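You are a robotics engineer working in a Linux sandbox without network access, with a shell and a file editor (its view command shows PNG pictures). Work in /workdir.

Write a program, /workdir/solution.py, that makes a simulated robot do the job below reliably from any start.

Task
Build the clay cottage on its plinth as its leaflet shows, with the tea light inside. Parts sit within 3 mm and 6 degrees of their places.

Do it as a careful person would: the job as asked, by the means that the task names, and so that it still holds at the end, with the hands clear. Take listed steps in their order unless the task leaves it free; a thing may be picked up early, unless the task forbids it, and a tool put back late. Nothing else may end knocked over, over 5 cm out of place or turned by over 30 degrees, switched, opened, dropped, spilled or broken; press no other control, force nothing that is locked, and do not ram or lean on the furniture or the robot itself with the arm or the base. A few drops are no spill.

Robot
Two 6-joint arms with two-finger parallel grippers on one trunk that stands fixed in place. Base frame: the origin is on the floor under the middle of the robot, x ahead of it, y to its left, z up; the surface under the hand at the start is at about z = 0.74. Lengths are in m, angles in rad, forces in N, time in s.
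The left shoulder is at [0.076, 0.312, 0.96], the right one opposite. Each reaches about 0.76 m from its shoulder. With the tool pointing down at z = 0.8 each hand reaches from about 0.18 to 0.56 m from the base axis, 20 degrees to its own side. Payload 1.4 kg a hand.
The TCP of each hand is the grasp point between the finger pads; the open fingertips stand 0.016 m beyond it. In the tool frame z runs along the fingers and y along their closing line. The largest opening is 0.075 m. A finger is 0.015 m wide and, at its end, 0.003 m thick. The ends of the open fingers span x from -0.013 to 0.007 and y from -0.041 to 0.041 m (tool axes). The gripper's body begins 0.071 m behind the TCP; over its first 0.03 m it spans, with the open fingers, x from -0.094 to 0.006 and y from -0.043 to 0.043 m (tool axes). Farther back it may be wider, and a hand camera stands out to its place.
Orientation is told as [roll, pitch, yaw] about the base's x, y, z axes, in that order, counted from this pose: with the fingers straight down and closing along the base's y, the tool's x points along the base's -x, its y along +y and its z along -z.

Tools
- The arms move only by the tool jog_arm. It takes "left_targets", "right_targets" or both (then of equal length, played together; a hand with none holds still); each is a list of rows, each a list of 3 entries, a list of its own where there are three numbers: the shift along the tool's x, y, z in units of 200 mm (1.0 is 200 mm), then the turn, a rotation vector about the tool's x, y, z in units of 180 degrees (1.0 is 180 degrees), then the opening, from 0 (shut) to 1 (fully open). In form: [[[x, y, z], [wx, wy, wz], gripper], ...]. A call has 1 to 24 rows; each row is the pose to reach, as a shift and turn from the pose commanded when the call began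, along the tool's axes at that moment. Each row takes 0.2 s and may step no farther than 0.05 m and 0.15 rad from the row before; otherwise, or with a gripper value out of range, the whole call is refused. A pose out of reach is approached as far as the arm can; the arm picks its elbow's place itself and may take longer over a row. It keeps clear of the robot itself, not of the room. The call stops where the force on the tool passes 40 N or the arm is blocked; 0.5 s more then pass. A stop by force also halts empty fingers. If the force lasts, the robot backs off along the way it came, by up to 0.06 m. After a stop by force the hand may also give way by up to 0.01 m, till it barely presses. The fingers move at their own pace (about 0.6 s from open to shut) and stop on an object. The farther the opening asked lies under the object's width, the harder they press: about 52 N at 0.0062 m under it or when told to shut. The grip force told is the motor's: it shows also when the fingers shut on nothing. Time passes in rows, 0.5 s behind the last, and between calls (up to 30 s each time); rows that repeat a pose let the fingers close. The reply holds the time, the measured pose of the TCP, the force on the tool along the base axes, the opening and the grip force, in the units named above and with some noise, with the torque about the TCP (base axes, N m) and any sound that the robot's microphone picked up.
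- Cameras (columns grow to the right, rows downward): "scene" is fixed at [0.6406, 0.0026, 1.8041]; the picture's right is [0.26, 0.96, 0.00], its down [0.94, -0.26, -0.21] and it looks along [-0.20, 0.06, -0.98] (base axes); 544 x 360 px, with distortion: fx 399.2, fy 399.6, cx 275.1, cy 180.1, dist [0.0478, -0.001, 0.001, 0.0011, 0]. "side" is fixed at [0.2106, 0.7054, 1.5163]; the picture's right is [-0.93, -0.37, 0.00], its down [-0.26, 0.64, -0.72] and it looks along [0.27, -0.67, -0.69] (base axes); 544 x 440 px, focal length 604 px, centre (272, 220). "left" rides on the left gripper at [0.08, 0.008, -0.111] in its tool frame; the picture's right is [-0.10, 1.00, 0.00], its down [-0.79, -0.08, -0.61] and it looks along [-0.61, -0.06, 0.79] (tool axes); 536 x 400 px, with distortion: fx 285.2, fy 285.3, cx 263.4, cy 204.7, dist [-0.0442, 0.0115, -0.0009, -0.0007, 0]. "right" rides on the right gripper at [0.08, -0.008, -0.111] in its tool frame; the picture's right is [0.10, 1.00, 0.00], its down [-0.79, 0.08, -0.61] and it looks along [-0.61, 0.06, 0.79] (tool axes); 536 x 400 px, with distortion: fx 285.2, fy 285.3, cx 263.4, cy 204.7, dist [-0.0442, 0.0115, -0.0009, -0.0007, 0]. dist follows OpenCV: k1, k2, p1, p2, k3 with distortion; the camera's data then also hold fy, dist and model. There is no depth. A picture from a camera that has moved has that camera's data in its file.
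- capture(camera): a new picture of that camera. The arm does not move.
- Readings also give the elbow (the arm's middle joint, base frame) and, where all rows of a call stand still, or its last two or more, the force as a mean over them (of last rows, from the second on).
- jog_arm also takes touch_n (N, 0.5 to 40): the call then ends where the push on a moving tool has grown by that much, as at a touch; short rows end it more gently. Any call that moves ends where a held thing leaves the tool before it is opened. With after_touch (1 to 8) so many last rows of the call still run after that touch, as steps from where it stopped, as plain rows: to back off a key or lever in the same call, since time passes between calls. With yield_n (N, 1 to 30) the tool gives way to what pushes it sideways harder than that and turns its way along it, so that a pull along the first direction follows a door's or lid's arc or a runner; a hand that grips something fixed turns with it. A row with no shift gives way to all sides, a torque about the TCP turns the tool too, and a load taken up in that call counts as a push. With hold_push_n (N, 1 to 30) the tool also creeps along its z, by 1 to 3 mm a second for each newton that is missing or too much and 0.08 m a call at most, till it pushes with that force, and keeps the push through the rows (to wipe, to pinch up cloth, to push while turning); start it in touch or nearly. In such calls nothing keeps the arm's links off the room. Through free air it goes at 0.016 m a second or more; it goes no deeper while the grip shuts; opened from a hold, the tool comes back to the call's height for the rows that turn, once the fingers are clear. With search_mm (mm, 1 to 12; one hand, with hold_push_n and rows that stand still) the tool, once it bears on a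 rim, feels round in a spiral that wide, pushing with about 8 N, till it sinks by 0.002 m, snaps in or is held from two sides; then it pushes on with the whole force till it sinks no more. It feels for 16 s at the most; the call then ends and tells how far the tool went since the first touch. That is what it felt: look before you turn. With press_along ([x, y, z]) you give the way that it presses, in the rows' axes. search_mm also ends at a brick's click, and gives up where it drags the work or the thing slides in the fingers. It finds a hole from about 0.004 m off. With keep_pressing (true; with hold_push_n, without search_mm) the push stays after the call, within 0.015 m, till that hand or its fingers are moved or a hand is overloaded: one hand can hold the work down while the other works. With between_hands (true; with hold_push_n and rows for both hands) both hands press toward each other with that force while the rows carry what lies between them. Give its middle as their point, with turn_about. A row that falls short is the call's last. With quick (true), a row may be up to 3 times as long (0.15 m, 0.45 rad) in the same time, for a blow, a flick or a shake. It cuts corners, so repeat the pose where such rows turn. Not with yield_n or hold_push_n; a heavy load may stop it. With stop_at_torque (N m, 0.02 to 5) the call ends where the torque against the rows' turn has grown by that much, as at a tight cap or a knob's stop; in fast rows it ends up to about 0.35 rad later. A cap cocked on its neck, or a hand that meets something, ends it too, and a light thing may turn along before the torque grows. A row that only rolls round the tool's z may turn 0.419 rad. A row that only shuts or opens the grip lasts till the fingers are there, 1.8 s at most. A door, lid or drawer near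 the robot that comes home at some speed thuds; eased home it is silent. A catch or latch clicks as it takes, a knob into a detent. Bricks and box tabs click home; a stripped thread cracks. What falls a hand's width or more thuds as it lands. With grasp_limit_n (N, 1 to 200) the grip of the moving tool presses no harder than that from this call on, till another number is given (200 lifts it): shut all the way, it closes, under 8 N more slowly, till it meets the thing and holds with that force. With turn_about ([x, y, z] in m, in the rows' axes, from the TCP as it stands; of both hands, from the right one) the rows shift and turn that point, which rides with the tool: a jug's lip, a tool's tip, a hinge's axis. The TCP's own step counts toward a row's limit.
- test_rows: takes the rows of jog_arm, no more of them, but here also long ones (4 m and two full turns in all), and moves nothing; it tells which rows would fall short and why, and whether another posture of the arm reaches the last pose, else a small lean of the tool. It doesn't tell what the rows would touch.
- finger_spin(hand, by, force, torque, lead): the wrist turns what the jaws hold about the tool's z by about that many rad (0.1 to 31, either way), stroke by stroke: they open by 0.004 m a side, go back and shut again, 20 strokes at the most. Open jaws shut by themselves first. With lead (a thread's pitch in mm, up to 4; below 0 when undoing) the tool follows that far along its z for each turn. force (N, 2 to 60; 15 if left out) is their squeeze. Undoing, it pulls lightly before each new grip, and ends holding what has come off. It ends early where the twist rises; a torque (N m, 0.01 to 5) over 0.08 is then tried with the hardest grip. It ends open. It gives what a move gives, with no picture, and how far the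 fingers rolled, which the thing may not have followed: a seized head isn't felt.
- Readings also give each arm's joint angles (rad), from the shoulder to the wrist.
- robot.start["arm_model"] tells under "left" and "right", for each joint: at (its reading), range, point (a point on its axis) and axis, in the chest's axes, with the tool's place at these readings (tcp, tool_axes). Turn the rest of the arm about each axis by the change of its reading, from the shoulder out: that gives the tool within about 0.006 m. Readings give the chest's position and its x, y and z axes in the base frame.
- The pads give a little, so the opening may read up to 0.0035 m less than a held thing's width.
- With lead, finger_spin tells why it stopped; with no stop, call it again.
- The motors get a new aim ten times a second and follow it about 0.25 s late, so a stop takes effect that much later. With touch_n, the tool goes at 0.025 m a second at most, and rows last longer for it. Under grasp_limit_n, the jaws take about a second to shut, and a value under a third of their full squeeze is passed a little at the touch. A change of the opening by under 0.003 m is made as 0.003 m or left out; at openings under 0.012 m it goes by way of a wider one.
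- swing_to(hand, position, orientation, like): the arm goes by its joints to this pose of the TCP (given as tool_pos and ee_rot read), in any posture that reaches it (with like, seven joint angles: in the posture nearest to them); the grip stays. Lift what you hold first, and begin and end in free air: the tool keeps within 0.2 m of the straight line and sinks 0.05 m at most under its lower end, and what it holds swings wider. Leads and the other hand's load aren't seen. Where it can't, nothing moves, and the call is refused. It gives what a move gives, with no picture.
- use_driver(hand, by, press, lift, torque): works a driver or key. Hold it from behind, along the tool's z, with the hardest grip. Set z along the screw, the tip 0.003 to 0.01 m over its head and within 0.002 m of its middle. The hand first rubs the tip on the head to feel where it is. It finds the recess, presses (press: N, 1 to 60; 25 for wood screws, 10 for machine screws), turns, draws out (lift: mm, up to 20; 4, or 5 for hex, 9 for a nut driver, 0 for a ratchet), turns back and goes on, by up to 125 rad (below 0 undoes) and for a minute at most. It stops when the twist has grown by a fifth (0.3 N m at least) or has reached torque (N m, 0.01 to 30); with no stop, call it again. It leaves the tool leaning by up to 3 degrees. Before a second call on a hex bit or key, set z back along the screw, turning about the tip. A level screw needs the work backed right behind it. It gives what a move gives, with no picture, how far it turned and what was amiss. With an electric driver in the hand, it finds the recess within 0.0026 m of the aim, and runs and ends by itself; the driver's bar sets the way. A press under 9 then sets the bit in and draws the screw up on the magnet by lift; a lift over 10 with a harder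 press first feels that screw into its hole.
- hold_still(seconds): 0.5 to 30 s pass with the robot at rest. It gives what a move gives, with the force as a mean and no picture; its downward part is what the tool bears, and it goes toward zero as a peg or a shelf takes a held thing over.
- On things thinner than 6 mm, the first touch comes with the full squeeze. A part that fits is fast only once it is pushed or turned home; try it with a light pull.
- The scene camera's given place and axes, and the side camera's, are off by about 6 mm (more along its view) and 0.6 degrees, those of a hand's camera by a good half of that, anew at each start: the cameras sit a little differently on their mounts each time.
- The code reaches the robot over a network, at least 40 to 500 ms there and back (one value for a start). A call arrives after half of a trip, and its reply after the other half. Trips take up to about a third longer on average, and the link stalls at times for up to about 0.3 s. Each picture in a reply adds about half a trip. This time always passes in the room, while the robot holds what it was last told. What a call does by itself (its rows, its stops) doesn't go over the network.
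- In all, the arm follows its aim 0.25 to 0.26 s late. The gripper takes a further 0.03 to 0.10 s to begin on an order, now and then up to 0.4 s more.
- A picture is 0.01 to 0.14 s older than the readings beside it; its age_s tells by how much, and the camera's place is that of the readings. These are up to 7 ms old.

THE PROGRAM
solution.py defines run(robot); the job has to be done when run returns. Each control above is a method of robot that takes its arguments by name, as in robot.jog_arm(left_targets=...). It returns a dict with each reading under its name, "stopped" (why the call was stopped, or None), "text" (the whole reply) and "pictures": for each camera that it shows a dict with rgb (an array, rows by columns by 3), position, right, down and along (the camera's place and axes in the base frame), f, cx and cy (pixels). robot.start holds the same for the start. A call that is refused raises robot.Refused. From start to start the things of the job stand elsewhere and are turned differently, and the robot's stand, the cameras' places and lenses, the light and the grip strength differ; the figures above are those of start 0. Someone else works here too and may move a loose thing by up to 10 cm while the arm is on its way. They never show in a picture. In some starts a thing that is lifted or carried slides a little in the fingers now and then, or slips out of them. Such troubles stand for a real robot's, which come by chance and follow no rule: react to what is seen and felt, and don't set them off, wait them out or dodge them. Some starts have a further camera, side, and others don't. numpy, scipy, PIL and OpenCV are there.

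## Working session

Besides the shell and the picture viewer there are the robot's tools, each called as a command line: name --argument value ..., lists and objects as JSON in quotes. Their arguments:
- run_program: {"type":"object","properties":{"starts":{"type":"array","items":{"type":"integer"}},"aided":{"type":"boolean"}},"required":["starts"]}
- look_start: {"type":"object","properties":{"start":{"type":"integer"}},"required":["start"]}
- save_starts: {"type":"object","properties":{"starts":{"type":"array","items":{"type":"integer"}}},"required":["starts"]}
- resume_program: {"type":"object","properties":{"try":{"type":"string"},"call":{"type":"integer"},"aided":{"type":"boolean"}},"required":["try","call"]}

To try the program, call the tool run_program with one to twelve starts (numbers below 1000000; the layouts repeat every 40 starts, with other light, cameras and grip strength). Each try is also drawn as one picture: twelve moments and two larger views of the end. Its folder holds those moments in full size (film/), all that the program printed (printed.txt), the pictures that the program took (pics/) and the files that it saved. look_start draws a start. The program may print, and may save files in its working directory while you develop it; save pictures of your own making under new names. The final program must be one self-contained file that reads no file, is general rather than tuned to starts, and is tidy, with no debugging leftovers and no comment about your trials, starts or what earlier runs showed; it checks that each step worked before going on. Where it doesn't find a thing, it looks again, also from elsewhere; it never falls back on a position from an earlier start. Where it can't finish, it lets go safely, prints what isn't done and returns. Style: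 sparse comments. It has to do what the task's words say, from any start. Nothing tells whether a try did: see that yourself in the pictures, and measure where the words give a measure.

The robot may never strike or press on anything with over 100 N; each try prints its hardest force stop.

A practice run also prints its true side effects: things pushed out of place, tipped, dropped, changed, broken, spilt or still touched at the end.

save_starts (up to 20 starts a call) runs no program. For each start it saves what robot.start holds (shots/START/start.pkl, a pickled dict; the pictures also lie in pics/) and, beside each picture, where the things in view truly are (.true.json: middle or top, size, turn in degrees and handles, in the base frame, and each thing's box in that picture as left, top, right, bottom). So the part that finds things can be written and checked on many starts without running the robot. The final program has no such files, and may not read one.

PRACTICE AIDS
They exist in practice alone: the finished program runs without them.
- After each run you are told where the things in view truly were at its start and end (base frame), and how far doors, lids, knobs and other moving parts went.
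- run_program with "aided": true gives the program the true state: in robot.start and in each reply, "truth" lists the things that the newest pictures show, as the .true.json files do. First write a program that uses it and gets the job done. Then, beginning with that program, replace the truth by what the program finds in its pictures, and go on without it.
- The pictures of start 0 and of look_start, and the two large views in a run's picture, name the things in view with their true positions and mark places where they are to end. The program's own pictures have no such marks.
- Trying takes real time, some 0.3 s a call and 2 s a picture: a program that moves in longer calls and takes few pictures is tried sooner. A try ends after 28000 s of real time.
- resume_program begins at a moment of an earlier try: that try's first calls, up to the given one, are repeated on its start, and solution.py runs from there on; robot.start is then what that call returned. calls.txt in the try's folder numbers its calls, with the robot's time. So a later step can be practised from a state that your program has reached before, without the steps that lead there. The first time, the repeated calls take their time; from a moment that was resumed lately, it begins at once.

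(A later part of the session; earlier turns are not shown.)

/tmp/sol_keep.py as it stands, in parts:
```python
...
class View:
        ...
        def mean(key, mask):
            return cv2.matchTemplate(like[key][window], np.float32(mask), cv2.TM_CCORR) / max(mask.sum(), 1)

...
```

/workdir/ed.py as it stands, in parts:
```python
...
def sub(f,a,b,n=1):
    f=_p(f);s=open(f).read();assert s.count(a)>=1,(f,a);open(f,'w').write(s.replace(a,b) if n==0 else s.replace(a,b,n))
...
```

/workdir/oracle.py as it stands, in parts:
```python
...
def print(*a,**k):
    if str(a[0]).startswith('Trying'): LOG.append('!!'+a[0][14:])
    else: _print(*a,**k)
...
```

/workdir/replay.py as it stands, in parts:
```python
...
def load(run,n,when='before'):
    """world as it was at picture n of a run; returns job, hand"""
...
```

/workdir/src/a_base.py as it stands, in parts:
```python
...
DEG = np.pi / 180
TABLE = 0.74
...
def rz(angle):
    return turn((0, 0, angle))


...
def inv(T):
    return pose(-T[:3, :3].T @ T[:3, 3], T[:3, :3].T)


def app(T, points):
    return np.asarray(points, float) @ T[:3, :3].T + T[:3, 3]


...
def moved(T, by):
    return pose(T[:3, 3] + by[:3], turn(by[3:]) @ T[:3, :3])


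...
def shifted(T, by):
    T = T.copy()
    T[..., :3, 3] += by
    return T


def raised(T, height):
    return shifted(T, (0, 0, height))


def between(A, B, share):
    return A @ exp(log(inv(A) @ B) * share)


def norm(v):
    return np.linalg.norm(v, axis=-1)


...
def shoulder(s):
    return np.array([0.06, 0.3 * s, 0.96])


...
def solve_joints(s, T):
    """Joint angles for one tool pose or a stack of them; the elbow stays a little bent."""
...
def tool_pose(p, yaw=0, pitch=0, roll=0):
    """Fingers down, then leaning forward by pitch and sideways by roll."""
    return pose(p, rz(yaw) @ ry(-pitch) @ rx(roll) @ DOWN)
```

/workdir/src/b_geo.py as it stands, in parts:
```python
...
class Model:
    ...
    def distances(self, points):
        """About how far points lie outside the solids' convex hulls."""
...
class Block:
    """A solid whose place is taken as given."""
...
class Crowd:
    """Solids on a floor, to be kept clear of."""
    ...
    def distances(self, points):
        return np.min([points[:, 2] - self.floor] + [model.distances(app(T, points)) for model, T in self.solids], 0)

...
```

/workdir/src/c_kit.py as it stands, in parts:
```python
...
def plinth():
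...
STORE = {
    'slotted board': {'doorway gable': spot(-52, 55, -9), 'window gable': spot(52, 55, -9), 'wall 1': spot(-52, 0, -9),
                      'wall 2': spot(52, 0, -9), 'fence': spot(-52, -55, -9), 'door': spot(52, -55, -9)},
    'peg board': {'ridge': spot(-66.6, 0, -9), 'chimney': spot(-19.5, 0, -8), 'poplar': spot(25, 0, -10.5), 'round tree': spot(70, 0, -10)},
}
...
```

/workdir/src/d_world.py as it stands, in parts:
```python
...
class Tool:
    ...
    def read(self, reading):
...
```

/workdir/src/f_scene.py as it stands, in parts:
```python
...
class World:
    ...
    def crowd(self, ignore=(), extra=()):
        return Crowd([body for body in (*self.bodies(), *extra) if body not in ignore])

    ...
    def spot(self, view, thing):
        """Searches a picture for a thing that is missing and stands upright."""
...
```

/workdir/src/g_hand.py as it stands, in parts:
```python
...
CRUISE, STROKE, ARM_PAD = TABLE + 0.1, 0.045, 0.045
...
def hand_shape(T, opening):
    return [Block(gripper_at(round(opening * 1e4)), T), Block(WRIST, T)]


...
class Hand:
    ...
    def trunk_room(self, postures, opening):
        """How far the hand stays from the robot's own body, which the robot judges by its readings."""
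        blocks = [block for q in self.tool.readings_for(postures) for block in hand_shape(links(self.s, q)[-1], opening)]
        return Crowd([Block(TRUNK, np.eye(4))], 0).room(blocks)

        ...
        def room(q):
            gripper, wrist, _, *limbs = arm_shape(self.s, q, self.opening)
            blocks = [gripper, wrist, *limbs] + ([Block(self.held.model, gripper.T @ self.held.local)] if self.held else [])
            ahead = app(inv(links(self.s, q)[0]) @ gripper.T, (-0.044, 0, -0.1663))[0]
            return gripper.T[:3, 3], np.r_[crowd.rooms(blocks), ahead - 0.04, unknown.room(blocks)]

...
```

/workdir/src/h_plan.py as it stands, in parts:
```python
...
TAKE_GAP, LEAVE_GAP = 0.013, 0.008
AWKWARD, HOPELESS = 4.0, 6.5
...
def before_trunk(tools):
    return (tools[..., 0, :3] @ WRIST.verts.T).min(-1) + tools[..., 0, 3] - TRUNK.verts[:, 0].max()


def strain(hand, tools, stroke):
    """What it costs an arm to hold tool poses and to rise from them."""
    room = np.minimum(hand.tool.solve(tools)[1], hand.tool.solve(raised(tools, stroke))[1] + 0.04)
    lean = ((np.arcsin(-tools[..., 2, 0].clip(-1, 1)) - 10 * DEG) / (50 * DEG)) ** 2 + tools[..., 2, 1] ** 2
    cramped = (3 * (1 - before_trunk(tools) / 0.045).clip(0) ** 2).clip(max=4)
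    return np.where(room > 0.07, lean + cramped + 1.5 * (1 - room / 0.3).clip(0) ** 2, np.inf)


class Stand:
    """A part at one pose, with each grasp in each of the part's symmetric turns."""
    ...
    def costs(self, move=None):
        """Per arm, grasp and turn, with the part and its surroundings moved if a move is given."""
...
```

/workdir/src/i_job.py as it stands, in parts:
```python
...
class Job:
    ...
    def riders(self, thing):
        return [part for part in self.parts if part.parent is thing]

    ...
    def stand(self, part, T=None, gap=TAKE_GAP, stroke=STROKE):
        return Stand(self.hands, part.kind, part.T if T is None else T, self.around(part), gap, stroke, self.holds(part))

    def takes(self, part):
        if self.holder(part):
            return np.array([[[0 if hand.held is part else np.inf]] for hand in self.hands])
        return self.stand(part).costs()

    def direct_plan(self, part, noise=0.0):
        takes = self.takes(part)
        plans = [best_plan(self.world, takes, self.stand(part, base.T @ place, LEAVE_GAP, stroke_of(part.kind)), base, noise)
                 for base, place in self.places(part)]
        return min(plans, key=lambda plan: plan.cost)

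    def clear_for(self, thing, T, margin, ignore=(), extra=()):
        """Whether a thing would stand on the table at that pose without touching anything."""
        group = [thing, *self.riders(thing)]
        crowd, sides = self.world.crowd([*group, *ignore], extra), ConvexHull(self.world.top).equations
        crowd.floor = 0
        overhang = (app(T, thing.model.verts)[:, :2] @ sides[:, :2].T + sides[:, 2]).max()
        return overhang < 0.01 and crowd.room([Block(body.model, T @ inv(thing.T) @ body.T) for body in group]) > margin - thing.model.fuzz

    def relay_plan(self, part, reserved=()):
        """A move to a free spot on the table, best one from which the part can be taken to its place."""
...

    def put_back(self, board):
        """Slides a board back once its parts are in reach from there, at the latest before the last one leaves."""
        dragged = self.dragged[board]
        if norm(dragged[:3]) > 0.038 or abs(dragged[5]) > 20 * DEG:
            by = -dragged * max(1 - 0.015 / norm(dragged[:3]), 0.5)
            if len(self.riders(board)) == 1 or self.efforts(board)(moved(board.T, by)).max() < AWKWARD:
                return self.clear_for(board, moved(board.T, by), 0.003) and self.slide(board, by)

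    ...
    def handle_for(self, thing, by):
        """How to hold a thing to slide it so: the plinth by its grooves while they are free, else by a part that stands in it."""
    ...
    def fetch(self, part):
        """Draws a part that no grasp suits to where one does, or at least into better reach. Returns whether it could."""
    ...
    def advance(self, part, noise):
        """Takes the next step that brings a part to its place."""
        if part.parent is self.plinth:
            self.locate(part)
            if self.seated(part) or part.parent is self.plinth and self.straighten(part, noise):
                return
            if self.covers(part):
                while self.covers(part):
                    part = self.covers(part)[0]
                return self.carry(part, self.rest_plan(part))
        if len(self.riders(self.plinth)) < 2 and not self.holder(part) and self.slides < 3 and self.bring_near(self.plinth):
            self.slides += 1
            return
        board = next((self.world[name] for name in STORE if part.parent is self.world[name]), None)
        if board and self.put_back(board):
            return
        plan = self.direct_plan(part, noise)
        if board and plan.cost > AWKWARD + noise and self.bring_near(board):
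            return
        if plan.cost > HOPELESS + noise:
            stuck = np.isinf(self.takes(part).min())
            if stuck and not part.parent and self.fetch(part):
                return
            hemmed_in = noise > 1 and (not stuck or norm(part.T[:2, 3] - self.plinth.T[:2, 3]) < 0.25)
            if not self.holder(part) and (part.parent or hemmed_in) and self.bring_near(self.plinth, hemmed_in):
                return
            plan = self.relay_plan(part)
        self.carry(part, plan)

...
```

```bash
cd /workdir && cat src/g_hand.py; cat replay.py
```

```text
# ---------------------------------------------------------------- moving

CRUISE, STROKE, ARM_PAD = TABLE + 0.1, 0.045, 0.045
LEVEL = np.array([1, 1, 0, 0, 0, 1])
# Per joint: the torque per radian that it lags behind its order, and how far friction lets it lag.
STIFFNESS = np.array([80, 80, 80, 10, 10, 10])
STICKING = np.array([1.8, 6.5, 4, 3, 3, 2.8]) * 1e-3


class Trouble(Exception):
    """A step did not go as planned."""


def lifted(q, by):
    """The arm drawn up at the shoulder, with the hand keeping its lean as far as it can."""
    q = q.copy()
    q[1] -= by
    q[3] = min(q[3] + by, UPPER[3] - 0.1)
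    return q


def hand_shape(T, opening):
    return [Block(gripper_at(round(opening * 1e4)), T), Block(WRIST, T)]


def arm_shape(s, q, opening):
    frames = links(s, q)
    return hand_shape(frames[-1], opening) + [Block(model, frames[j]) for j, model in LIMBS.items()]


@functools.lru_cache(maxsize=None)
def padded(model):
    model = copy.copy(model)
    model.hulls = [planes - (0, 0, 0, ARM_PAD) for planes in model.hulls]
    model.bounds = model.bounds[0] - ARM_PAD, model.bounds[1] + ARM_PAD
    return model


def keep_out(blocks):
    """The room that the robot keeps free round an arm."""
    return [Block(padded(block.model), block.T) for block in blocks]


class Hand:
    """One arm with its gripper and camera. Poses are true ones unless they are called orders."""

    def __init__(self, world, side):
        self.world, self.robot, self.side, self.s = world, world.robot, side, SIGN[side]
        start = self.robot.start
        self.tool = Tool(world.filter, self.s, np.delete(start[side + '_joint angles'], 2))
        self.camera = Frame(world.filter, side)
        self.camera.put(self.tool, camera_mount(self.s), spread((2, 2, 4), 0.25))
        self.body = Frame(world.filter, 'gripper', GRIPPER)
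        self.body.put(self.tool, np.eye(4), spread(0.03, 0.01))
        self.held, self.width = None, 0.0
        self.note(start)
        self.order = self.aim = self.read_pose()
        self.grip = self.opening
        self.home = tool_pose(shoulder(self.s) + rz(self.s * 55 * DEG) @ (0.3, 0, 0.03), self.s * 55 * DEG, 10 * DEG)

    def note(self, reply):
        self.tool.read(np.delete(reply[self.side + '_joint angles'], 2))
        self.opening = reply[self.side + '_grip_width']
        self.body.model = gripper_at(round(self.opening * 1e4))

    @property
    def T(self):
        return self.tool.T

    def shape(self):
        return arm_shape(self.s, self.tool.q, self.opening)

    def read_pose(self):
        return links(self.s, self.tool.reading)[-1]

    def trunk_room(self, postures, opening):
        """How far the hand stays from the robot's own body, which the robot judges by its readings."""
        blocks = [block for q in self.tool.readings_for(postures) for block in hand_shape(links(self.s, q)[-1], opening)]
        return Crowd([Block(TRUNK, np.eye(4))], 0).room(blocks)

    def orders_for(self, postures):
        """Orders that lead through true postures, each joint being told a little more for its friction."""
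        readings = self.tool.readings_for(postures).clip(LOWER + 0.012, UPPER - 0.012)
        steps = np.diff([self.tool.reading, *readings], axis=0)
        self.aim = links(self.s, readings[-1])[-1]
        return [links(self.s, q)[-1] for q in readings + STICKING * (steps / STICKING / 0.3).clip(-1, 1)]

    def joints_for(self, T):
        q = solve_joints(self.s, T)
        q = q.clip(LOWER + self.tool.errors[0], UPPER + self.tool.errors[0])
        if norm(difference(links(self.s, q)[-1], T) * (1, 1, 1, 0.1, 0.1, 0.1)) > 0.012:
            raise Trouble(f"a pose is out of the {self.side} arm's reach")
        return q

    def pressing(self, T, point, force):
        """The posture to aim at so that the soft arm, held up at a pose, pushes with a force at a point."""
        q = self.joints_for(T)
        torques = [F[:3, :3] @ axis @ np.cross(point - F[:3, 3], force) for F, axis in zip(links(self.s, q), joint_axes(self.s))]
        return q + torques / STIFFNESS

    def send(self, orders, grips=None):
        """Plays orders as rows. Returns whether all of them ran."""
        grips = grips or [self.grip] * len(orders)
        for first in range(0, len(orders), 24):
            batch = list(zip(orders, grips))[first:first + 24]
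            steps = [(log(inv(self.order) @ T), grip) for T, grip in batch]
            rows = [[(d[:3] / 0.2).tolist(), (d[3:] / np.pi).tolist(), float(np.clip(grip / FULL_OPENING, 0, 1))] for d, grip in steps]
            try:
                reply = self.robot.jog_arm(**{self.side + '_targets': rows})
            except self.robot.Refused as refusal:
                raise Trouble(f'the {self.side} arm refused a move: {refusal}') from None
            self.note(reply)
            whole = not reply['stopped'] and 'out of reach' not in reply['text']
            told, (self.order, self.grip) = [self.order, *orders[first:]], batch[-1]
            if not whole:
                self.order = self.aim = self.read_pose()
            if not reply['stopped'] and (short := re.search(r'\(row (\d+): .*short by ([\d.]+) m', reply['text'])):
                reached, missed = told[int(short[1]) - 1:][:2]
                self.order = between(missed, reached, min(float(short[2]) / (norm((missed - reached)[:3, 3]) + 1e-6), 1))
            if self.held and self.opening < self.width - 0.005:
                part, self.held = self.held, None
                part.lose()
                raise Trouble(f'the {part.kind} slipped out of the fingers')
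            if 'other arm' in reply['text'] or reply['stopped']:
                raise Trouble(f'the {self.side} arm was stopped')
            if not whole:
                return False
        return True

    def towards(self, goals, step):
        """Orders that lead through the goals in straight lines."""
        orders = [self.order]
        for goal in goals:
            origin, gap = orders[-1], log(inv(orders[-1]) @ goal)
            n = int(max(norm(gap[:3]) / step, norm(gap[3:]) / min(0.13, 5 * step))) + 1
            orders += [between(origin, goal, (k + 1) / n) for k in range(n)]
        return orders[1:]

    def follow(self, postures, step):
        return self.send(self.towards(self.orders_for(postures), step))

    def go(self, *poses, step=0.02):
        return self.follow([self.joints_for(T) for T in poses], step)

    def settle(self, free=True):
        """Learns from where a move has ended what the robot takes its order to be. Large gaps count only in free air."""
        gap = difference(self.read_pose(), self.aim)
        usual = gap.clip(-spread(3, 1), spread(3, 1))
        self.order = moved(self.order, 0.3 * usual + (gap - usual) * free)

    def lower(self, T, step=0.02):
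        """Goes down through what should be free air, a short way at a time."""
        start = self.T
        count = int((start[2, 3] - T[2, 3]) / 0.026) + 1 if start[2, 3] > T[2, 3] else 1
        for k in range(count):
            goal = between(start, T, (k + 1) / count)
            self.go(goal, step=step)
            if self.T[2, 3] > goal[2, 3] + 0.008:
                self.send([self.order] * 3)
            if self.T[2, 3] > goal[2, 3] + 0.01:
                self.go(raised(self.T, 0.01))
                raise Trouble(f'the {self.side} hand came down on something')
            self.settle(False)

        """Moves the fingers, with the arm at ease where it is."""
        self.go(self.T)
        self.send([self.order], [opening])

    def route(self, goal, margin=0.02):
        """Joint waypoints to a posture, over everything that stands in the way."""
        start, rng = self.tool.q, self.world.rng
        crowd = self.world.crowd([self.held], keep_out(self.world.other(self).shape()))
        unknown = Crowd([], CRUISE - margin)

        def room(q):
            gripper, wrist, _, *limbs = arm_shape(self.s, q, self.opening)
            blocks = [gripper, wrist, *limbs] + ([Block(self.held.model, gripper.T @ self.held.local)] if self.held else [])
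            ahead = app(inv(links(self.s, q)[0]) @ gripper.T, (-0.044, 0, -0.1663))[0]
            return gripper.T[:3, 3], np.r_[crowd.rooms(blocks), ahead - 0.04, unknown.room(blocks)]

        ends = [room(start), room(goal)]
        slopes = np.r_[np.full(len(crowd.solids) + 2, 0.15), 0.3]

        @functools.lru_cache(maxsize=None)
        def free(a, b):
            way = np.linspace(a, b, int(np.abs(np.subtract(a, b)) @ (20, 20, 16, 10, 10, 5)) + 2)
            for at, left in map(room, rng.permutation(way)):
                needed = np.minimum(*[had - 0.003 + slopes * norm(at - end) for end, had in ends])
                if np.any(left < needed.clip(max=margin)):
                    return False
            return True

        lifts = sorted(itertools.product((0, 0.1, 0.2, 0.35, 0.5), repeat=2), key=lambda pair: sum(pair) + max(pair))
        ways = [(start, lifted(start, up), lifted(goal, down), goal) for up, down in lifts]
        for _ in range(60):
            via = lifted(start + rng.uniform(0, 1, 6) * (goal - start) + rng.normal(0, 0.25, 6), rng.uniform(0.1, 0.7))
            up, down = rng.choice((0, 0.1, 0.2, 0.35), 2)
            ways.append((start, lifted(start, up), via.clip(LOWER + 0.3, UPPER - 0.3), lifted(goal, down), goal))
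        for way in ways:
            if all(free(tuple(a), tuple(b)) for a, b in zip(way, way[1:]) if norm(b - a) > 0):
                return way

    def travel(self, T, grip=None):
        """Goes to a pose in free air, if there is a way; the other arm makes room if it has to."""
        goal, other = self.joints_for(T), self.world.other(self)
        if T is not self.home and not other.held and Crowd(keep_out(other.shape()), 0).room(arm_shape(self.s, goal, self.opening)) < 0.015:
            other.park()
        way = self.route(goal)
        if way is None and T is not self.home and not other.held:
            other.park()
            way = self.route(goal)
        way = way or self.route(goal, 0.01)
        if way is None:
            return False
        postures = [q for a, b in zip(way, way[1:]) if norm(b - a) > 0
                    for q in np.linspace(a, b, int(np.abs(b - a) @ (14, 14, 12, 8, 8, 7) / 1.5) + 2)[1:]]
        orders = self.towards(self.orders_for(postures or [goal]), 0.04)
        grips = [self.grip if grip is None or k < len(orders) - 3 else grip for k in range(len(orders))]
        if not self.send(orders, grips) and norm(self.T[:3, 3] - T[:3, 3]) > 0.02:
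            raise Trouble(f'the {self.side} arm was stopped on its way')
        self.settle()
        return True

    def reach(self, T, grip=None):
        if not self.travel(T, grip):
            raise Trouble(f'there is no free way for the {self.side} arm')

    def over(self, T, least):
        """A pose with a clear way down to that height over another; at cruising height where the arm reaches so far."""
        crowd, low = self.world.crowd([self.held]), raised(T, least)
        inward = np.r_[(shoulder(self.s) - T[:3, 3])[:2], 0]
        inward /= norm(inward)

        def rooms(at):
            return crowd.rooms(hand_shape(at, self.opening) + ([Block(self.held.model, at @ self.held.local)] if self.held else []))

        rise, had = max(least, CRUISE + 0.02 - T[2, 3] + (0.05 if self.held else 0)), rooms(low) - 0.001
        needed, least_spare = had.clip(max=np.clip(had.min(), 0.003, 0.01)), min(self.tool.solve(low)[1] - 0.01, 0)
        changes = (0, 0), (0, 8), (15, 0), (0, 16), (30, 0), (0, -10), (-20, 0)
        for height, (pull, lean) in itertools.product(np.linspace(rise, least, 4), changes):
            above = moved(raised(T, height), np.r_[inward * pull * MM, np.cross((0, 0, lean * DEG), inward)])
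            way = np.array([between(above, low, share) for share in np.linspace(0, 1, 7)[:-1]])
            spare = self.tool.solve(way)[1]
            if spare[0] > 0.06 and spare.min() > least_spare and rooms(above).min() > 0.015 and all(np.all(rooms(at) > needed) for at in way[1:]):
                return above
        return low

    def withdraw(self):
        """Rises straight out from between things, then on to cruising height."""
        ups = [raised(self.T, height) for height in (0, 0.015, 0.03, STROKE)]
        ups = [T for T in ups if self.tool.solve(T)[1] > -0.05] or ups[:1]
        self.go(ups[-1], step=0.012)
        self.go(self.over(self.T, 0))
        self.settle()

    def park(self):
        if norm(log(inv(self.T) @ self.home) * (1, 1, 1, 0.1, 0.1, 0.1)) > 0.06:
            self.travel(self.home)
exec(open('/workdir/dev2.py').read())
for f in ['src/h_plan.py','src/i_job.py']: exec(compile(open('/workdir/'+f).read(),f,'exec'))
class Rep(Still):
    def capture(s,camera): return {'pictures':{camera:s.pic}}
_logs={}
def picfile(run,n):
    fs=sorted(glob.glob(f'/workdir/runs/{run}/pics/*.png'),key=lambda f:(int(f.split('/')[-1].split('_')[0]),f))
    return fs[n-4+len([f for f in fs if '/000_' in f])]
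def load(run,n,when='before'):
    """world as it was at picture n of a run; returns job, hand"""
    if run not in _logs: _logs[run]=pickle.load(open(f'/workdir/runs/{run}/log.pkl','rb'))
    e=[x for x in _logs[run] if x['n']==n][0];r=Rep(0);r.pic=loadpic(picfile(run,n))
    r.start['pictures']['scene']=loadpic(f'/workdir/runs/{run}/pics/000_scene.png')
    j=Job(r);w=j.world;st=e[when];w.filter.P=np.float64(e['before']['P']);w.top=st['top']
    tools={'tool%d'%h.s:h.tool for h in w.hands}
    for k,o in enumerate(w.filter.owners):
        if isinstance(o,Frame):
            p,l=st['frames'][o.name+str(k)];o.local=l;o.parent=None if p is None else tools.get(p) or w[p]
    for h,t,(op,held,cl) in zip(w.hands,st['tools'],st['hands']):
        vars(h.tool).update(t);h.opening=op;h.body.model=gripper_at(round(op*1e4));h.held=w[held] if held else None
        if cl is not None: h.camera.cloth=cl
    return j,{h.side:h for h in w.hands}.get(e['side']),e
def wire(v,blocks,im,scale=2,col=(0,255,255),flip=True):
    if flip: im=im[::-1,::-1].copy()
    for b in blocks:
        V=app(inv(v.camera.T)@b.T,b.model.verts);uv=v.lens.bend(v.lens.pixel(V))
        for a,c in {tuple(x) for x in b.model.ends}:
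            if min(V[a,2],V[c,2])>0.03: cv2.line(im,tuple(np.int32((uv[a]+.5)*scale)),tuple(np.int32((uv[c]+.5)*scale)),col,1,cv2.LINE_AA)
    return im[::-1,::-1].copy() if flip else im
```

```bash
cd /workdir && ls runs | tail -20; ls runs/027_start36 | head; ls shots/36/pics; cat src/c_kit.py
```

```text
025_start30
025_start31
025_start32
025_start33
025_start34
025_start35
026_start30
027_start108
027_start36
027_start37
027_start41
027_start45
027_start49
027_start54
027_start57
027_start64
027_start70
027_start71
027_start83
028_start36
calls.txt
film
film.png
log.pkl
log.txt
pics
printed.txt
solution.py
000_left.json
000_left.png
000_left.true.json
000_right.json
000_right.png
000_right.true.json
000_scene.json
000_scene.png
000_scene.true.json
000_side.json
000_side.png
000_side.true.json


# ---------------------------------------------------------------- the robot and the kit

DARK, LAWN, WHITE, WOOD, TILE, BLUE, BROWN, FIR, LIME, STONE, FLAME, CREAM, CLOTH = range(13)


def gripper():
    rows = [(-68, -92, 4, 25), (-51, -92, 4, 24.5), (-47.4, -64.3, 4.18, 22.25), (-12.1, -28.55, 0.57, 7.5), (14.3, -5.75, -0.11, 2.79)]
    model = Model()
    for s in 1, -1:
        model.loft([(box(far, 6.05, s * (inner + 37.5), s * (outer + 37.5)), z) for z, far, inner, outer in rows], DARK)
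    model.prism(box(-94, 6, -36, 36), -100, -60, DARK).done(2)
    model.skin = model.skin[(model.skin[:, 2] > -0.03) | (np.arange(len(model.skin)) % 3 == 0)]
    return model


@functools.lru_cache(maxsize=None)
def gripper_at(opening):
    """The fingers at an opening, which is given in tenths of a millimetre."""
    model = copy.copy(GRIPPER)
    shift = (FULL_OPENING - opening * MM / 10) / 2
    for name in 'verts', 'points', 'skin':
        points = getattr(GRIPPER, name).copy()
        points[:, 1] -= np.sign(points[:, 1]) * (np.abs(points[:, 1]) > 0.037) * shift
        setattr(model, name, points)
    sides = [np.sign(GRIPPER.verts[solid, 1].sum().round(6)) for solid in GRIPPER.solids]
    model.hulls = [planes + np.outer(planes[:, 1], (0, 0, 0, side * shift)) for planes, side in zip(GRIPPER.hulls, sides)]
    return model


def blocks(*sides, model=None):
    model = model or Model()
    for x0, x1, y0, y1, z0, z1 in sides:
        model.prism(box(x0, x1, y0, y1), z0, z1, DARK)
    return model.done(100, 14)


def plinth():
    pockets = [(slot(0, 12, 76.8, 74), 8, slot(0, 12, 59.2, 56.4), [(circle(0, 12, 19.6, 32), 5)]),
               (slot(-16.5, -39.5, 7.8, 22.8), 8), (slot(66, -38, 52.8, 7.8), 8),
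               (circle(-80, 34, 4.4, 14), 8), (circle(80, 27, 4.4, 14), 8)]
    model = Model().prism(rounded(108, 68, 40, 6), -14, 0, LAWN, pockets=pockets)
    for x, y in (4, -40.3), (9, -56.3):
        model.prism(circle(x, y, 8.25, 20, 0.73), -0.1, 0.15, WHITE)
    return model.done(2.5, 12)


def board(hx, hy, sockets):
    return Model().prism(rounded(hx, hy, 6, 3), -14.5, 0, WOOD, pockets=[(socket, 9) for socket in sockets]).done(3, 12)


def panes(z, size, bar):
    return [slot(a * (size + bar) / 2, z + b * (size + bar) / 2, size, size) for a in (-1, 1) for b in (-1, 1)]


def gable(holes):
    outline = mirrored([(38, 0), (38, 45), (46, 48), (52.4, 56), (47.6, 59.3), (44.3, 55), (0, 86)])
    return Model().plate(outline, 8, WHITE, holes).done()


def fence():
    top = [(x + dx, z) for x in (22, 11, 0, -11, -22) for dx, z in [(4, 24.7), (4, 30), (0, 34), (-4, 30), (-4, 24.7)]]
    return Model().plate([(-26, 0), (26, 0)] + top, 7, BROWN, [slot(x, 16, 3, 9) for x in (-16.5, -5.5, 5.5, 16.5)]).done()


def roof():
    model = Model().prism(box(-24.2, 24.2, -44, 44), 1, 8.2, TILE).prism(box(-17, 13, -26, 26), 0, 1, TILE)
    return model.plate([(-15.1, 8.2), (11.8, 8.2), (3.8, 22.4)], 20, WHITE).done()


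def ridge():
    model = Model().prism(rounded(11, 44, 2.5, 2), 9, 21.2, TILE, pockets=[(circle(0, 0, 3.3, 14), 8)])
    return model.prism(box(-2.9, 2.9, -26.4, 26.4), 0, 9, TILE).done()


def on_peg(radius, length, mat):
    return Model().lathe([(radius - 1, 0), (radius, 1.2), (radius, length)], mat, 12)


GRIPPER = gripper()
WRIST = blocks((-96, 7, -48, 48, -100, -66), (-100, -8, -40, 40, -210, -100), (-8, 76, -14, 14, -128, -110),
               model=Model().plate([(69, -117), (88, -104), (99, -118), (82, -133)], 50, DARK))
LIMBS = {1: blocks((-40, 40, -45, 45, -40, 300)), 2: blocks((-95, 30, -40, 40, -35, 270)), 3: blocks((-35, 35, -42, 42, -35, 100))}
STAND = blocks((-100, 130, -420, 420, 800, 900), (0, 120, 240, 360, 900, 1030), (0, 120, -360, -240, 900, 1030))
# The room that the robot keeps free round its beam, its shoulders and its mast.
TRUNK = blocks((-100, 172, -445, 445, 795, 865), (-100, 130, 260, 345, 800, 1020), (-100, 130, -345, -260, 800, 1020), (-100, 50, -60, 60, 800, 1500))

MODELS = {
    'plinth': plinth(),
    'slotted board': board(98, 73, [slot(52 * a, y, length, 9.4) for a in (-1, 1) for y, length in [(55, 79), (0, 59)]]
                           + [slot(-52, -55, 55, 8.4), slot(52, -55, 25, 8.4)]),
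    'peg board': board(95, 50, [slot(-66.7, 0, 8.4, 56), circle(-19.5, 0, 3.6, 12), circle(25, 0, 4.5, 12), circle(70, 0, 4.5, 12)]),
    'tea light': Model().lathe([(19, 0), (19, 16.5)], CREAM, 32).lathe([(1.5, 16.5), (4.3, 25.4), (0.6, 35.6)], FLAME, 10).done(),
    'doorway gable': gable([[(-10.3, 10), (10.3, 10)] + arc(0, 38.9, 10.3, 0, 180, 8), circle(0, 64.8, 5.5, 14)]),
    'window gable': gable(panes(40.3, 11.8, 3)),
    'wall': Model().plate(box(-28, 28, 0, 55), 8, WHITE, panes(32.5, 10, 2.5)).done(),
    'fence': fence(),
    'door': Model().plate([(-11, 0), (11, 0)] + arc(0, 34, 11, 0, 180, 10), 7, BLUE, [circle(0, 34, 3.4, 12)]).done(),
    'roof': roof(),
    'ridge': ridge(),
    'chimney': on_peg(3.1, 8.2, STONE).lathe([(8.6, 8.2), (8.6, 27)], STONE).lathe([(9.5, 27), (9.5, 32)], TILE, holes=[circle(0, 0, 5.1)]).done(),
    'poplar': on_peg(4, 16, BROWN).lathe([(6.9, 16), (11.9, 23), (12.4, 46), (8.9, 62), (3, 72)], FIR).done(),
    'round tree': on_peg(4, 13.7, BROWN).lathe([(7.5, 13.7), (15.3, 19.6), (16.4, 27), (15.4, 35.9), (6.9, 44)], LIME, 24).done(),
}

# Where the boards hold their parts.
STORE = {
    'slotted board': {'doorway gable': spot(-52, 55, -9), 'window gable': spot(52, 55, -9), 'wall 1': spot(-52, 0, -9),
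                      'wall 2': spot(52, 0, -9), 'fence': spot(-52, -55, -9), 'door': spot(52, -55, -9)},
    'peg board': {'ridge': spot(-66.6, 0, -9), 'chimney': spot(-19.5, 0, -8), 'poplar': spot(25, 0, -10.5), 'round tree': spot(70, 0, -10)},
}

# The leaflet's steps, with each part's possible places on the plinth.
SLOPE = spot(0, 0, 78) @ pose(R=ry(35 * DEG)) @ spot(29.8, 0, -1)
ON_RIDGE = spot(0, 0, 13)
PLACES = {
    'tea light': [spot(0, 12, -5)],
    'doorway gable': [spot(0, -20.6, -8)],
    'window gable': [spot(0, 44.6, -8)],
    'wall': [spot(x, 12, -8, 90) for x in (-34, 34)],
    'fence': [spot(66, -38, -8)],
    'door': [spot(-16.5, -39.5, -8, 90)],
    'roof': [spot(0, 12, 0, yaw) @ SLOPE for yaw in (0, 180)],
    'ridge': [spot(0, 12, 71.8)],
    'chimney': [spot(0, 12, 71.8) @ ON_RIDGE],
    'poplar': [spot(-80, 34, -8)],
    'round tree': [spot(80, 27, -8)],
}
STEPS = [('tea light',), ('doorway gable', 'window gable'), ('wall 1', 'wall 2'), ('fence', 'door'),
         ('roof 1', 'roof 2'), ('ridge',), ('chimney',), ('poplar', 'round tree')]
PARTS = [name for step in STEPS for name in step]
PLATES = 'doorway gable', 'window gable', 'wall', 'fence', 'door'
TREES = 'poplar', 'round tree'
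ROUND = 'tea light', 'chimney', *TREES
```

View /workdir/runs/027_start36/pics/000_scene.png

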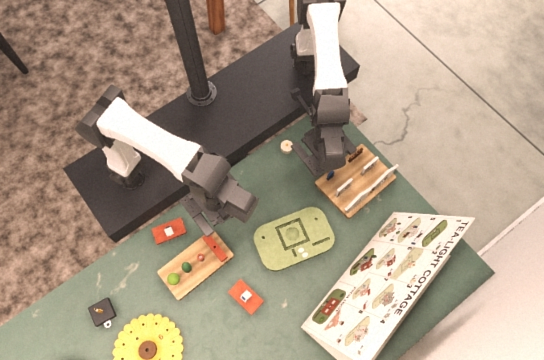

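```bash
cd /workdir && cat > t.py <<'E'
exec(open('replay.py').read())
j,h,e=load('027_start36',146,'after');w=j.world
for t in w.things.values():
    if t.known: print(t.name,t.parent and getattr(t.parent,'name','tool'),(t.T[:3,3]*1000).round(),round(np.degrees(np.arctan2(t.T[1,0],t.T[0,0]))))
part=w['roof 1'] if w['roof 1'].parent is None and w['roof 1'].T[0,3]<0.25 else w['roof 2']
st=j.stand(part)
print(st.tools.shape)
for hi,hand in enumerate(j.hands):
    s=strain(hand,st.tools,st.stroke)
    rows=[]
    for g,k in np.argwhere(np.isfinite(s)):
        T=st.tools[g,k]
        low, high, top = (hand_shape(raised(T, hh), st.widths[g] + st.gap) for hh in (0, 0.02, 0.04))
        way = np.array([raised(T, height) for height in (0, 0.02, st.stroke)])
        rows.append((g,round(s[g,k],1),round(st.base_costs[g],1),round(np.degrees(np.arctan2(-T[0,1],T[1,1]))),round(np.degrees(np.arcsin(-T[2,0]))),round(1000*st.flat.room(low),1),round(1000*st.tall.room(low+high+top[:1]),1),round(1000*hand.trunk_room(solve_joints(hand.s,way),st.widths[g]+st.gap),1),round(1000*before_trunk(T))))
    print(hand.side,len(rows))
    for r in rows:
        if r[5]>0 and r[7]>-15: print(r)
E
python3 t.py
```

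```text
plinth None [359. -47. 753.] 77
slotted board None [407. 215. 754.] -88
peg board None [ 315. -296.  754.] -89
tea light plinth [347. -44. 749.] 57
doorway gable plinth [379. -51. 745.] -103
window gable plinth [316. -36. 745.] -103
wall 1 plinth [354. -10. 744.] -13
wall 2 plinth [339. -77. 745.] -13
fence plinth [411.   9. 744.] -103
door plinth [393. -71. 744.] -13
roof 1 None [ 189. -301.  742.] 164
roof 2 None [ 471. -243.  740.] -81
ridge peg board [ 313. -229.  745.] -89
chimney peg board [ 314. -277.  746.] -89
poplar peg board [ 315. -321.  744.] -89
round tree peg board [ 316. -366.  745.] -89
(254, 1, 4, 4)
left 24
(np.int64(98), np.float64(4.5), np.float64(1.8), -106, 45, np.float64(1.5), np.float64(13.8), np.float64(-14.5), -24)
(np.int64(99), np.float64(4.7), np.float64(1.8), -106, 53, np.float64(1.3), np.float64(10.8), np.float64(-11.5), -19)
(np.int64(115), np.float64(4.5), np.float64(2.0), -106, 45, np.float64(3.0), np.float64(13.8), np.float64(-14.5), -24)
(np.int64(116), np.float64(4.7), np.float64(2.0), -106, 53, np.float64(2.8), np.float64(11.5), np.float64(-11.5), -19)
right 165
(np.int64(26), np.float64(4.6), np.float64(0.0), -16, -30, np.float64(4.0), np.float64(-13.2), np.float64(14.8), -12)
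(np.int64(27), np.float64(4.4), np.float64(0.0), -16, -23, np.float64(11.2), np.float64(-7.5), np.float64(9.4), -32)
(np.int64(28), np.float64(4.3), np.float64(0.0), -16, -15, np.float64(11.7), np.float64(3.7), np.float64(-9.0), -52)
(np.int64(37), np.float64(4.6), np.float64(0.5), -16, -30, np.float64(6.0), np.float64(-13.3), np.float64(14.8), -12)
(np.int64(38), np.float64(4.4), np.float64(0.5), -16, -23, np.float64(12.9), np.float64(-7.1), np.float64(9.3), -32)
(np.int64(39), np.float64(4.3), np.float64(0.5), -16, -15, np.float64(13.7), np.float64(4.7), np.float64(-9.1), -52)
(np.int64(191), np.float64(4.4), np.float64(1.8), 74, -23, np.float64(3.0), np.float64(6.1), np.float64(-13.0), -14)
(np.int64(192), np.float64(4.3), np.float64(1.8), 74, -15, np.float64(3.5), np.float64(8.3), np.float64(-14.7), -16)
(np.int64(208), np.float64(4.4), np.float64(2.0), 74, -23, np.float64(4.5), np.float64(6.1), np.float64(-13.0), -14)
(np.int64(209), np.float64(4.3), np.float64(2.0), 74, -15, np.float64(5.0), np.float64(8.4), np.float64(-14.7), -16)
```

```bash
cd /workdir && cat > t.py <<'E'
exec(open('replay.py').read())
j,h,e=load('027_start36',146,'after');w=j.world
part=w['roof 1'];self=j
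print(w.top.round(3))
for angle, length in itertools.product(range(0, 360, 30), (0.05, 0.09)):
    shift = rz(angle * DEG) @ (length, 0, 0)
    there = shifted(part.T, shift)
    ok=self.clear_for(part, there, 0.012) and self.clear_for(part, between(part.T, there, 0.5), 0.004)
    if not ok: print(angle,length,'not clear'); continue
    corners = app(part.T, part.model.verts[part.model.solids[0]])
    middle, along, upper = corners.mean(0), shift / norm(shift), corners[corners[:, 2] > corners[:, 2].mean()]
    others, itself = self.world.crowd([part]), Crowd([part], 0)
    rows=[]
    for point in (upper + (middle - upper) * (0.3, 0.3, 0))[::1 + len(upper) // 10]:
        if itself.distances(np.array([point + 0.7 * (point[2] - TABLE) * along - (0, 0, 0.002)])) > 0: continue
        for hand, pitch, swerve in itertools.product(self.hands, (52, 42, 25, 0, -25), (0, -1, 1)):
            yaw, tip = np.arctan2(*(point - shoulder(hand.s))[1::-1]) + swerve, spot(6 * np.sign(pitch), 0, 14.3)
            way = np.array([tool_pose(point + share * shift, yaw, pitch * DEG) @ inv(tip) for share in (0, 0.5, 1)])
            cost = strain(hand, way, STROKE).max() + 20 * norm(np.cross(point - middle, along))
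            if np.isfinite(cost):
                r=(itself.room(hand_shape(raised(way[0], 0.003), 0)),others.room([block for T in way for block in hand_shape(T, 0)]), hand.trunk_room(solve_joints(hand.s, way), 0))
                rows.append((min(r),hand.side,pitch,swerve,(point*1000).round().tolist(),round(float(cost),1),np.round(np.array(r)*1000,1).tolist()))
    rows.sort(reverse=True)
    print(angle,length,len(rows),round(float(self.stand(part, there).costs().min()),1))
    for r in rows[:2]: print('   ',r[1:])
E
python3 t.py; cat src/f_scene.py
```

```text
[[ 0.144 -0.799]
 [ 0.223 -0.839]
 [ 0.851 -0.039]
 [ 0.851  0.292]
 [ 0.849  0.321]
 [ 0.846  0.325]
 [ 0.837  0.327]
 [ 0.824  0.329]
 [ 0.793  0.33 ]
 [ 0.324  0.333]
 [ 0.168  0.329]
 [ 0.164  0.324]
 [ 0.154 -0.02 ]
 [ 0.153 -0.063]]
0 0.05 not clear
0 0.09 not clear
30 0.05 not clear
30 0.09 not clear
60 0.05 46 4.1
    ('right', -25, 1, [213.0, -276.0, 750.0], 3.3, [3.0, 0.5, 8.8])
    ('right', -25, 1, [197.0, -335.0, 750.0], 5.0, [3.2, 0.0, 12.5])
60 0.09 not clear
90 0.05 40 4.2
    ('right', -25, 1, [197.0, -335.0, 750.0], 4.7, [3.2, 0.8, 10.5])
    ('right', -25, 1, [213.0, -276.0, 750.0], 3.6, [3.0, 0.5, 6.4])
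90 0.09 39 4.2
    ('right', -25, 1, [197.0, -335.0, 750.0], 4.7, [3.2, 0.8, 9.0])
    ('right', -25, 0, [181.0, -267.0, 750.0], 4.7, [3.0, 0.4, 5.5])
120 0.05 not clear
120 0.09 not clear
150 0.05 not clear
150 0.09 not clear
180 0.05 not clear
180 0.09 not clear
210 0.05 not clear
210 0.09 not clear
240 0.05 not clear
240 0.09 not clear
270 0.05 36 inf
    ('right', -25, 1, [213.0, -276.0, 750.0], 3.6, [3.0, 0.5, 8.8])
    ('right', -25, 0, [181.0, -267.0, 750.0], 4.7, [3.0, -5.9, 4.8])
270 0.09 30 4.4
    ('right', -25, 1, [213.0, -276.0, 750.0], 3.6, [3.0, 0.4, 8.8])
    ('right', -25, 1, [197.0, -335.0, 750.0], 4.7, [3.2, -3.9, 12.5])
300 0.05 36 2.7
    ('right', -25, 1, [213.0, -276.0, 750.0], 3.8, [3.0, -0.5, 8.8])
    ('right', -25, 0, [181.0, -267.0, 750.0], 4.7, [3.0, -7.8, 5.5])
300 0.09 not clear
330 0.05 not clear
330 0.09 not clear


# ---------------------------------------------------------------- the table

STILL, NUDGED, SHOVED = spread(0.03, 0.03), spread(2, 2.5), spread(7, 9)
ON_BOARD, ON_PLINTH = spread((0.8, 0.5, 0.3), (1, 0.4, 0.7)), spread((0.35, 0.35, 0.2), (0.6, 0.3, 0.5))
PLANTED, IN_FINGERS = spread(0.25, 3), spread((0.12, 0.05, 0.12), (0.08, 0.15, 0.08))
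PUSHED, SLIPPED = spread((0.8, 0.2, 0.8), (0.5, 3, 0.5)), spread((4, 0.5, 5), (1, 12, 1))


def camera_pose(picture):
    u, _, v = np.linalg.svd(np.c_[picture['right'], picture['down'], picture['along']])
    return pose(picture['position'], u @ v)


class World:
    """The things on the table, the hands and the cameras."""

    def __init__(self, robot):
        self.robot, self.filter = robot, Filter()
        self.rng = np.random.default_rng(0)
        self.things = {name: Frame(self.filter, name, MODELS[name.rstrip(' 12')]) for name in ['plinth', *STORE, *PARTS]}
        self.plinth = self.things['plinth']
        for board, slots in STORE.items():
            for name, local in slots.items():
                self[name].put(self[board], local, ON_BOARD)
        self.hands = [Hand(self, side) for side in SIGN]
        self.overhead = Frame(self.filter, 'scene')
        self.overhead.put(None, camera_pose(robot.start['pictures']['scene']), spread((4, 4, 8), 0.45))
        self.top, self.leaflets, self.clutter = None, [], []

    def __getitem__(self, name):
        return self.things[name]

    def other(self, hand):
        return self.hands[hand is self.hands[0]]

    def bodies(self):
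        return [body for body in (*self.things.values(), *self.leaflets, *self.clutter, Block(TRUNK, np.eye(4))) if body.known]

    def crowd(self, ignore=(), extra=()):
        return Crowd([body for body in (*self.bodies(), *extra) if body not in ignore])

    def view(self, hand=None):
        camera = hand.camera if hand else self.overhead
        picture = self.robot.capture(camera=camera.name)['pictures'][camera.name]
        screens = [Block(STAND, np.eye(4))]
        for h in self.hands:
            if h is hand:
                h.tool.read(solve_joints(h.s, camera_pose(picture) @ inv(camera_mount(h.s))))
            screens += [h.body] if h is hand else h.shape()
        return View(camera, picture, [*self.things.values(), *self.leaflets], screens)

    def socket(self, part):
        """The pose that the nearest place on its board or on the plinth gives a part."""
        places = PLACES[part.kind] if part.parent is self.plinth else [STORE[part.parent.name][part.name]]
        if part.kind == 'chimney' and part.parent is self['ridge'].parent is self.plinth:
            places = [self['ridge'].local @ ON_RIDGE]
        gaps = [inv(part.local) @ place @ S for place in places for S in symmetry(part.kind)]
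        gap = min(gaps, key=lambda gap: norm(log(gap) * (1, 1, 1, 0.03, 0.03, 0.03)))
        return part.local @ gap @ pose(R=rz(-heading(gap) * (part.kind in ROUND)))

    def seat(self, part, tilt=np.eye(4)):
        """Takes a part to stand in its nearest place, within the play that it has there."""
        play = ON_BOARD if part.parent is not self.plinth else PLANTED if part.kind in TREES else ON_PLINTH
        part.put(part.parent, self.socket(part) @ tilt, play)

    def strays(self, thing):
        """The ways in which a thing may have moved, from the likeliest on, each with the proof that it needs."""
        def loosen(sd):
            return functools.partial(thing.loosen, sd)

        def lean(angle):
            return functools.partial(self.seat, thing, spot(0, 0, 4) @ pose(R=rx(angle * DEG)) @ spot(0, 0, -4))

        if isinstance(thing.parent, Tool):
            return [(0.9, loosen(PUSHED)), (1.8, loosen(SLIPPED))]
        if thing.parent is None:
            upright = np.abs(thing.T[2, :3])
            return [(proof, loosen(sd * np.r_[1.1 - upright, 0.05 + upright / 2])) for proof, sd in [(0.5, NUDGED), (1, SHOVED)]]
        most = 5.7 if thing.parent is self.plinth else 8.5
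        leans = [(0.7, lean(angle)) for angle in (-most, most) if thing.kind in PLATES]
        free = [(1.2, loosen(NUDGED)), (2, loosen(SHOVED))] if thing.parent is self.plinth else []
        return [(0.2, lean(0)), *leans, *free]

    def look(self, hand=None, focus=()):
        """Takes a picture and fits all that should show in it. Only what is held or in focus may have moved."""
        view, things = self.view(hand), [thing for thing in self.things.values() if thing.known]
        held = [h.held for h in self.hands if h.held]
        for thing in things:
            thing.loosen(IN_FINGERS if thing in held else STILL)
        suspects = [([thing for thing in things if thing not in held], [(1, hand.tool.loosen)])] if hand else []
        for thing in filter({*focus, *held}.__contains__, things):
            suspects.append(([thing] + [part for part in things if part.parent is thing], self.strays(thing)))
        view.explain(things, suspects)
        return view

    def face(self, view, roof):
        """Tells a roof's eaves from its top by the dormer's blue window. Returns whether that showed."""
        window = np.array([(7.8 - 0.56 * z, y, 15.3 + z) for y in (-3, 0, 3) for z in (-1.5, 0, 1)]) * MM
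        for half_turns in 0, 1:
            T = roof.T @ spot(0, 0, 0, 180 * half_turns)
            if np.mean(view.likeness(view.lens.pick(view.flat, view.lens.pixel(app(inv(view.camera.T) @ T, window))), BLUE, 1.5) > 0.4) > 0.5:
                if half_turns:
                    roof.put(None, T, NUDGED * (1, 1, 0.2, 0.1, 0.1, 1))
                    view.match([roof])
                return True
        return False

    def floor(self, point):
        """The height of whatever a loose part would lie on there."""
        for thing in self.things.values():
            if thing.known and thing.name not in PARTS and np.all(np.abs(app(inv(thing.T), point)[:2]) < thing.model.verts.max(0)[:2]):
                return thing.T[2, 3]
        return TABLE

    def unseen(self, view, see_through=()):
        """The pixels that lie off the table, or are taken by what is known."""
        view.refresh()
        taken = np.isin(view.item, [k for k, body in enumerate(view.shown) if body not in see_through])
        return (cv2.dilate(np.uint8(taken), np.ones((5, 5))) > 0) | (cv2.dilate(np.uint8(view.over(self.top)), np.ones((7, 7))) == 0)

    def survey(self):
        """Learns from above where the table ends and what stands on it, the large things first."""
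        self.leaflets = []
        view = self.view()
        self.top = view.table_top()
        for name in 'plinth', *STORE:
            self.spot(view, self[name])
        self.leaflets = list(view.leaflets(self.unseen(view)))
        view.bodies += self.leaflets
        self.clutter = view.clutter(self.unseen(view), 0.075)
        view.bodies += self.clutter
        for name in 'tea light', 'roof 1', 'roof 2':
            self.spot(view, self[name])
        self.clutter += view.clutter(self.unseen(view), 0.03)
        return view

    def unclutter(self, thing):
        """Forgets the clutter that has turned out to be this thing."""
        self.clutter = [block for block in self.clutter if norm((app(block.T, block.model.middle) - thing.T[:3, 3])[:2]) > thing.model.radius]

    def spot(self, view, thing):
        """Searches a picture for a thing that is missing and stands upright."""
        if thing.known:
            return True
        stored = {self[name]: local for name, local in STORE.get(thing.name, {}).items() if self[name].parent is thing}
        group = [(thing.model, np.eye(4))] + [(part.model, local) for part, local in stored.items()]
        attitudes = [rz(angle * DEG) for angle in np.arange(0, 360, 360 if thing.kind in ROUND else 7.5)]
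        floors = [self[name] for name in ('plinth', *STORE) if thing.name in PARTS and thing.last_seen is not None]
        score, T = view.search(group, attitudes, self.unseen(view, floors), self.floor)
        if score < 0.42:
            return False
        thing.put(None, T, spread((60, 60, 0.7), (0.15, 0.15, 20)))
        thing.seen_at(T, view.camera, spread((4, 4, 30), (10, 10, 4)))
        view.match([thing, *stored])
        return True
```

```bash
cd /workdir && cat ed.py && cat > t.py <<'E'
from ed import *
sub('i_job','''    def put_back(self, board):''','''    def make_room(self, part):
        """Slides a board or the plinth away from a loose part that it hems in. Returns whether that would help."""
        options = []
        for thing in self.plinth, *(self.world[name] for name in STORE):
            group = [thing, *self.riders(thing)]
            for angle, length in itertools.product(range(0, 360, 30), (0.025, 0.045)):
                by = np.r_[rz(angle * DEG) @ (length, 0, 0), 0, 0, 0]
                if norm((thing.T - part.T)[:2, 3]) < 0.25 and self.clear_for(thing, moved(thing.T, by), 0.005):
                    bodies = [Block(body.model, moved(body.T, by)) if body in group else body for body in self.world.bodies() if body is not part]
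                    options.append((Stand(self.hands, part.kind, part.T, bodies, TAKE_GAP).costs().min() + 10 * length, thing, by))
        return any(self.slide(thing, by) for cost, thing, by in sorted(options, key=cheapness) if cost < HOPELESS)

    def put_back(self, board):''')
sub('i_job','''            if stuck and not part.parent and self.fetch(part):
                return
            hemmed_in = noise > 1 and (not stuck or norm(part.T[:2, 3] - self.plinth.T[:2, 3]) < 0.25)
''','''            if stuck and not part.parent and (self.make_room(part) or self.fetch(part)):
                return
            hemmed_in = noise > 1 and (not stuck or norm(part.T[:2, 3] - self.plinth.T[:2, 3]) < 0.25)
''')
E
python3 t.py; cat > t.py <<'E'
exec(open('replay.py').read())
import time
j,h,e=load('027_start36',146,'after');w=j.world
part=w['roof 1'];self=j
def slide(thing,by):
    hold=j.handle_for(thing,by);print(thing.name,by,hold and (hold[0].cost,hold[0].hand.side,hold[1].name))
    if hold: thing.local=moved(thing.T,by)
    return bool(hold)
j.slide=slide
t=time.time();print(j.make_room(part),time.time()-t)
print(j.takes(part).min(),j.direct_plan(part).cost)
p=j.relay_plan(part);print(p.cost,p.hand.side,p.leave[:3,3],p.take.round(2))
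E
python3 t.py
```

```text
import os
def _p(f): return f if os.path.exists(f) else '/workdir/src/%s.py'%f
def sub(f,a,b,n=1):
    f=_p(f);s=open(f).read();assert s.count(a)>=1,(f,a);open(f,'w').write(s.replace(a,b) if n==0 else s.replace(a,b,n))
def cut(f,a,b,new):
    f=_p(f);s=open(f).read();i=s.index(a);k=s.index(b,i) if b else len(s);open(f,'w').write(s[:i]+new+s[k:])
peg board [0.025 0.    0.    0.    0.    0.   ] (np.float64(1.5826662625459975), 'right', 'chimney')
True 9.608579874038696
4.65864014558157 4.989994832430594
5.154720075794097 right [ 0.47  -0.337  0.74 ] [[ 0.92 -0.    0.38 -0.  ]
 [-0.   -1.   -0.    0.  ]
 [ 0.38  0.   -0.92  0.02]
 [ 0.    0.    0.    1.  ]]
```

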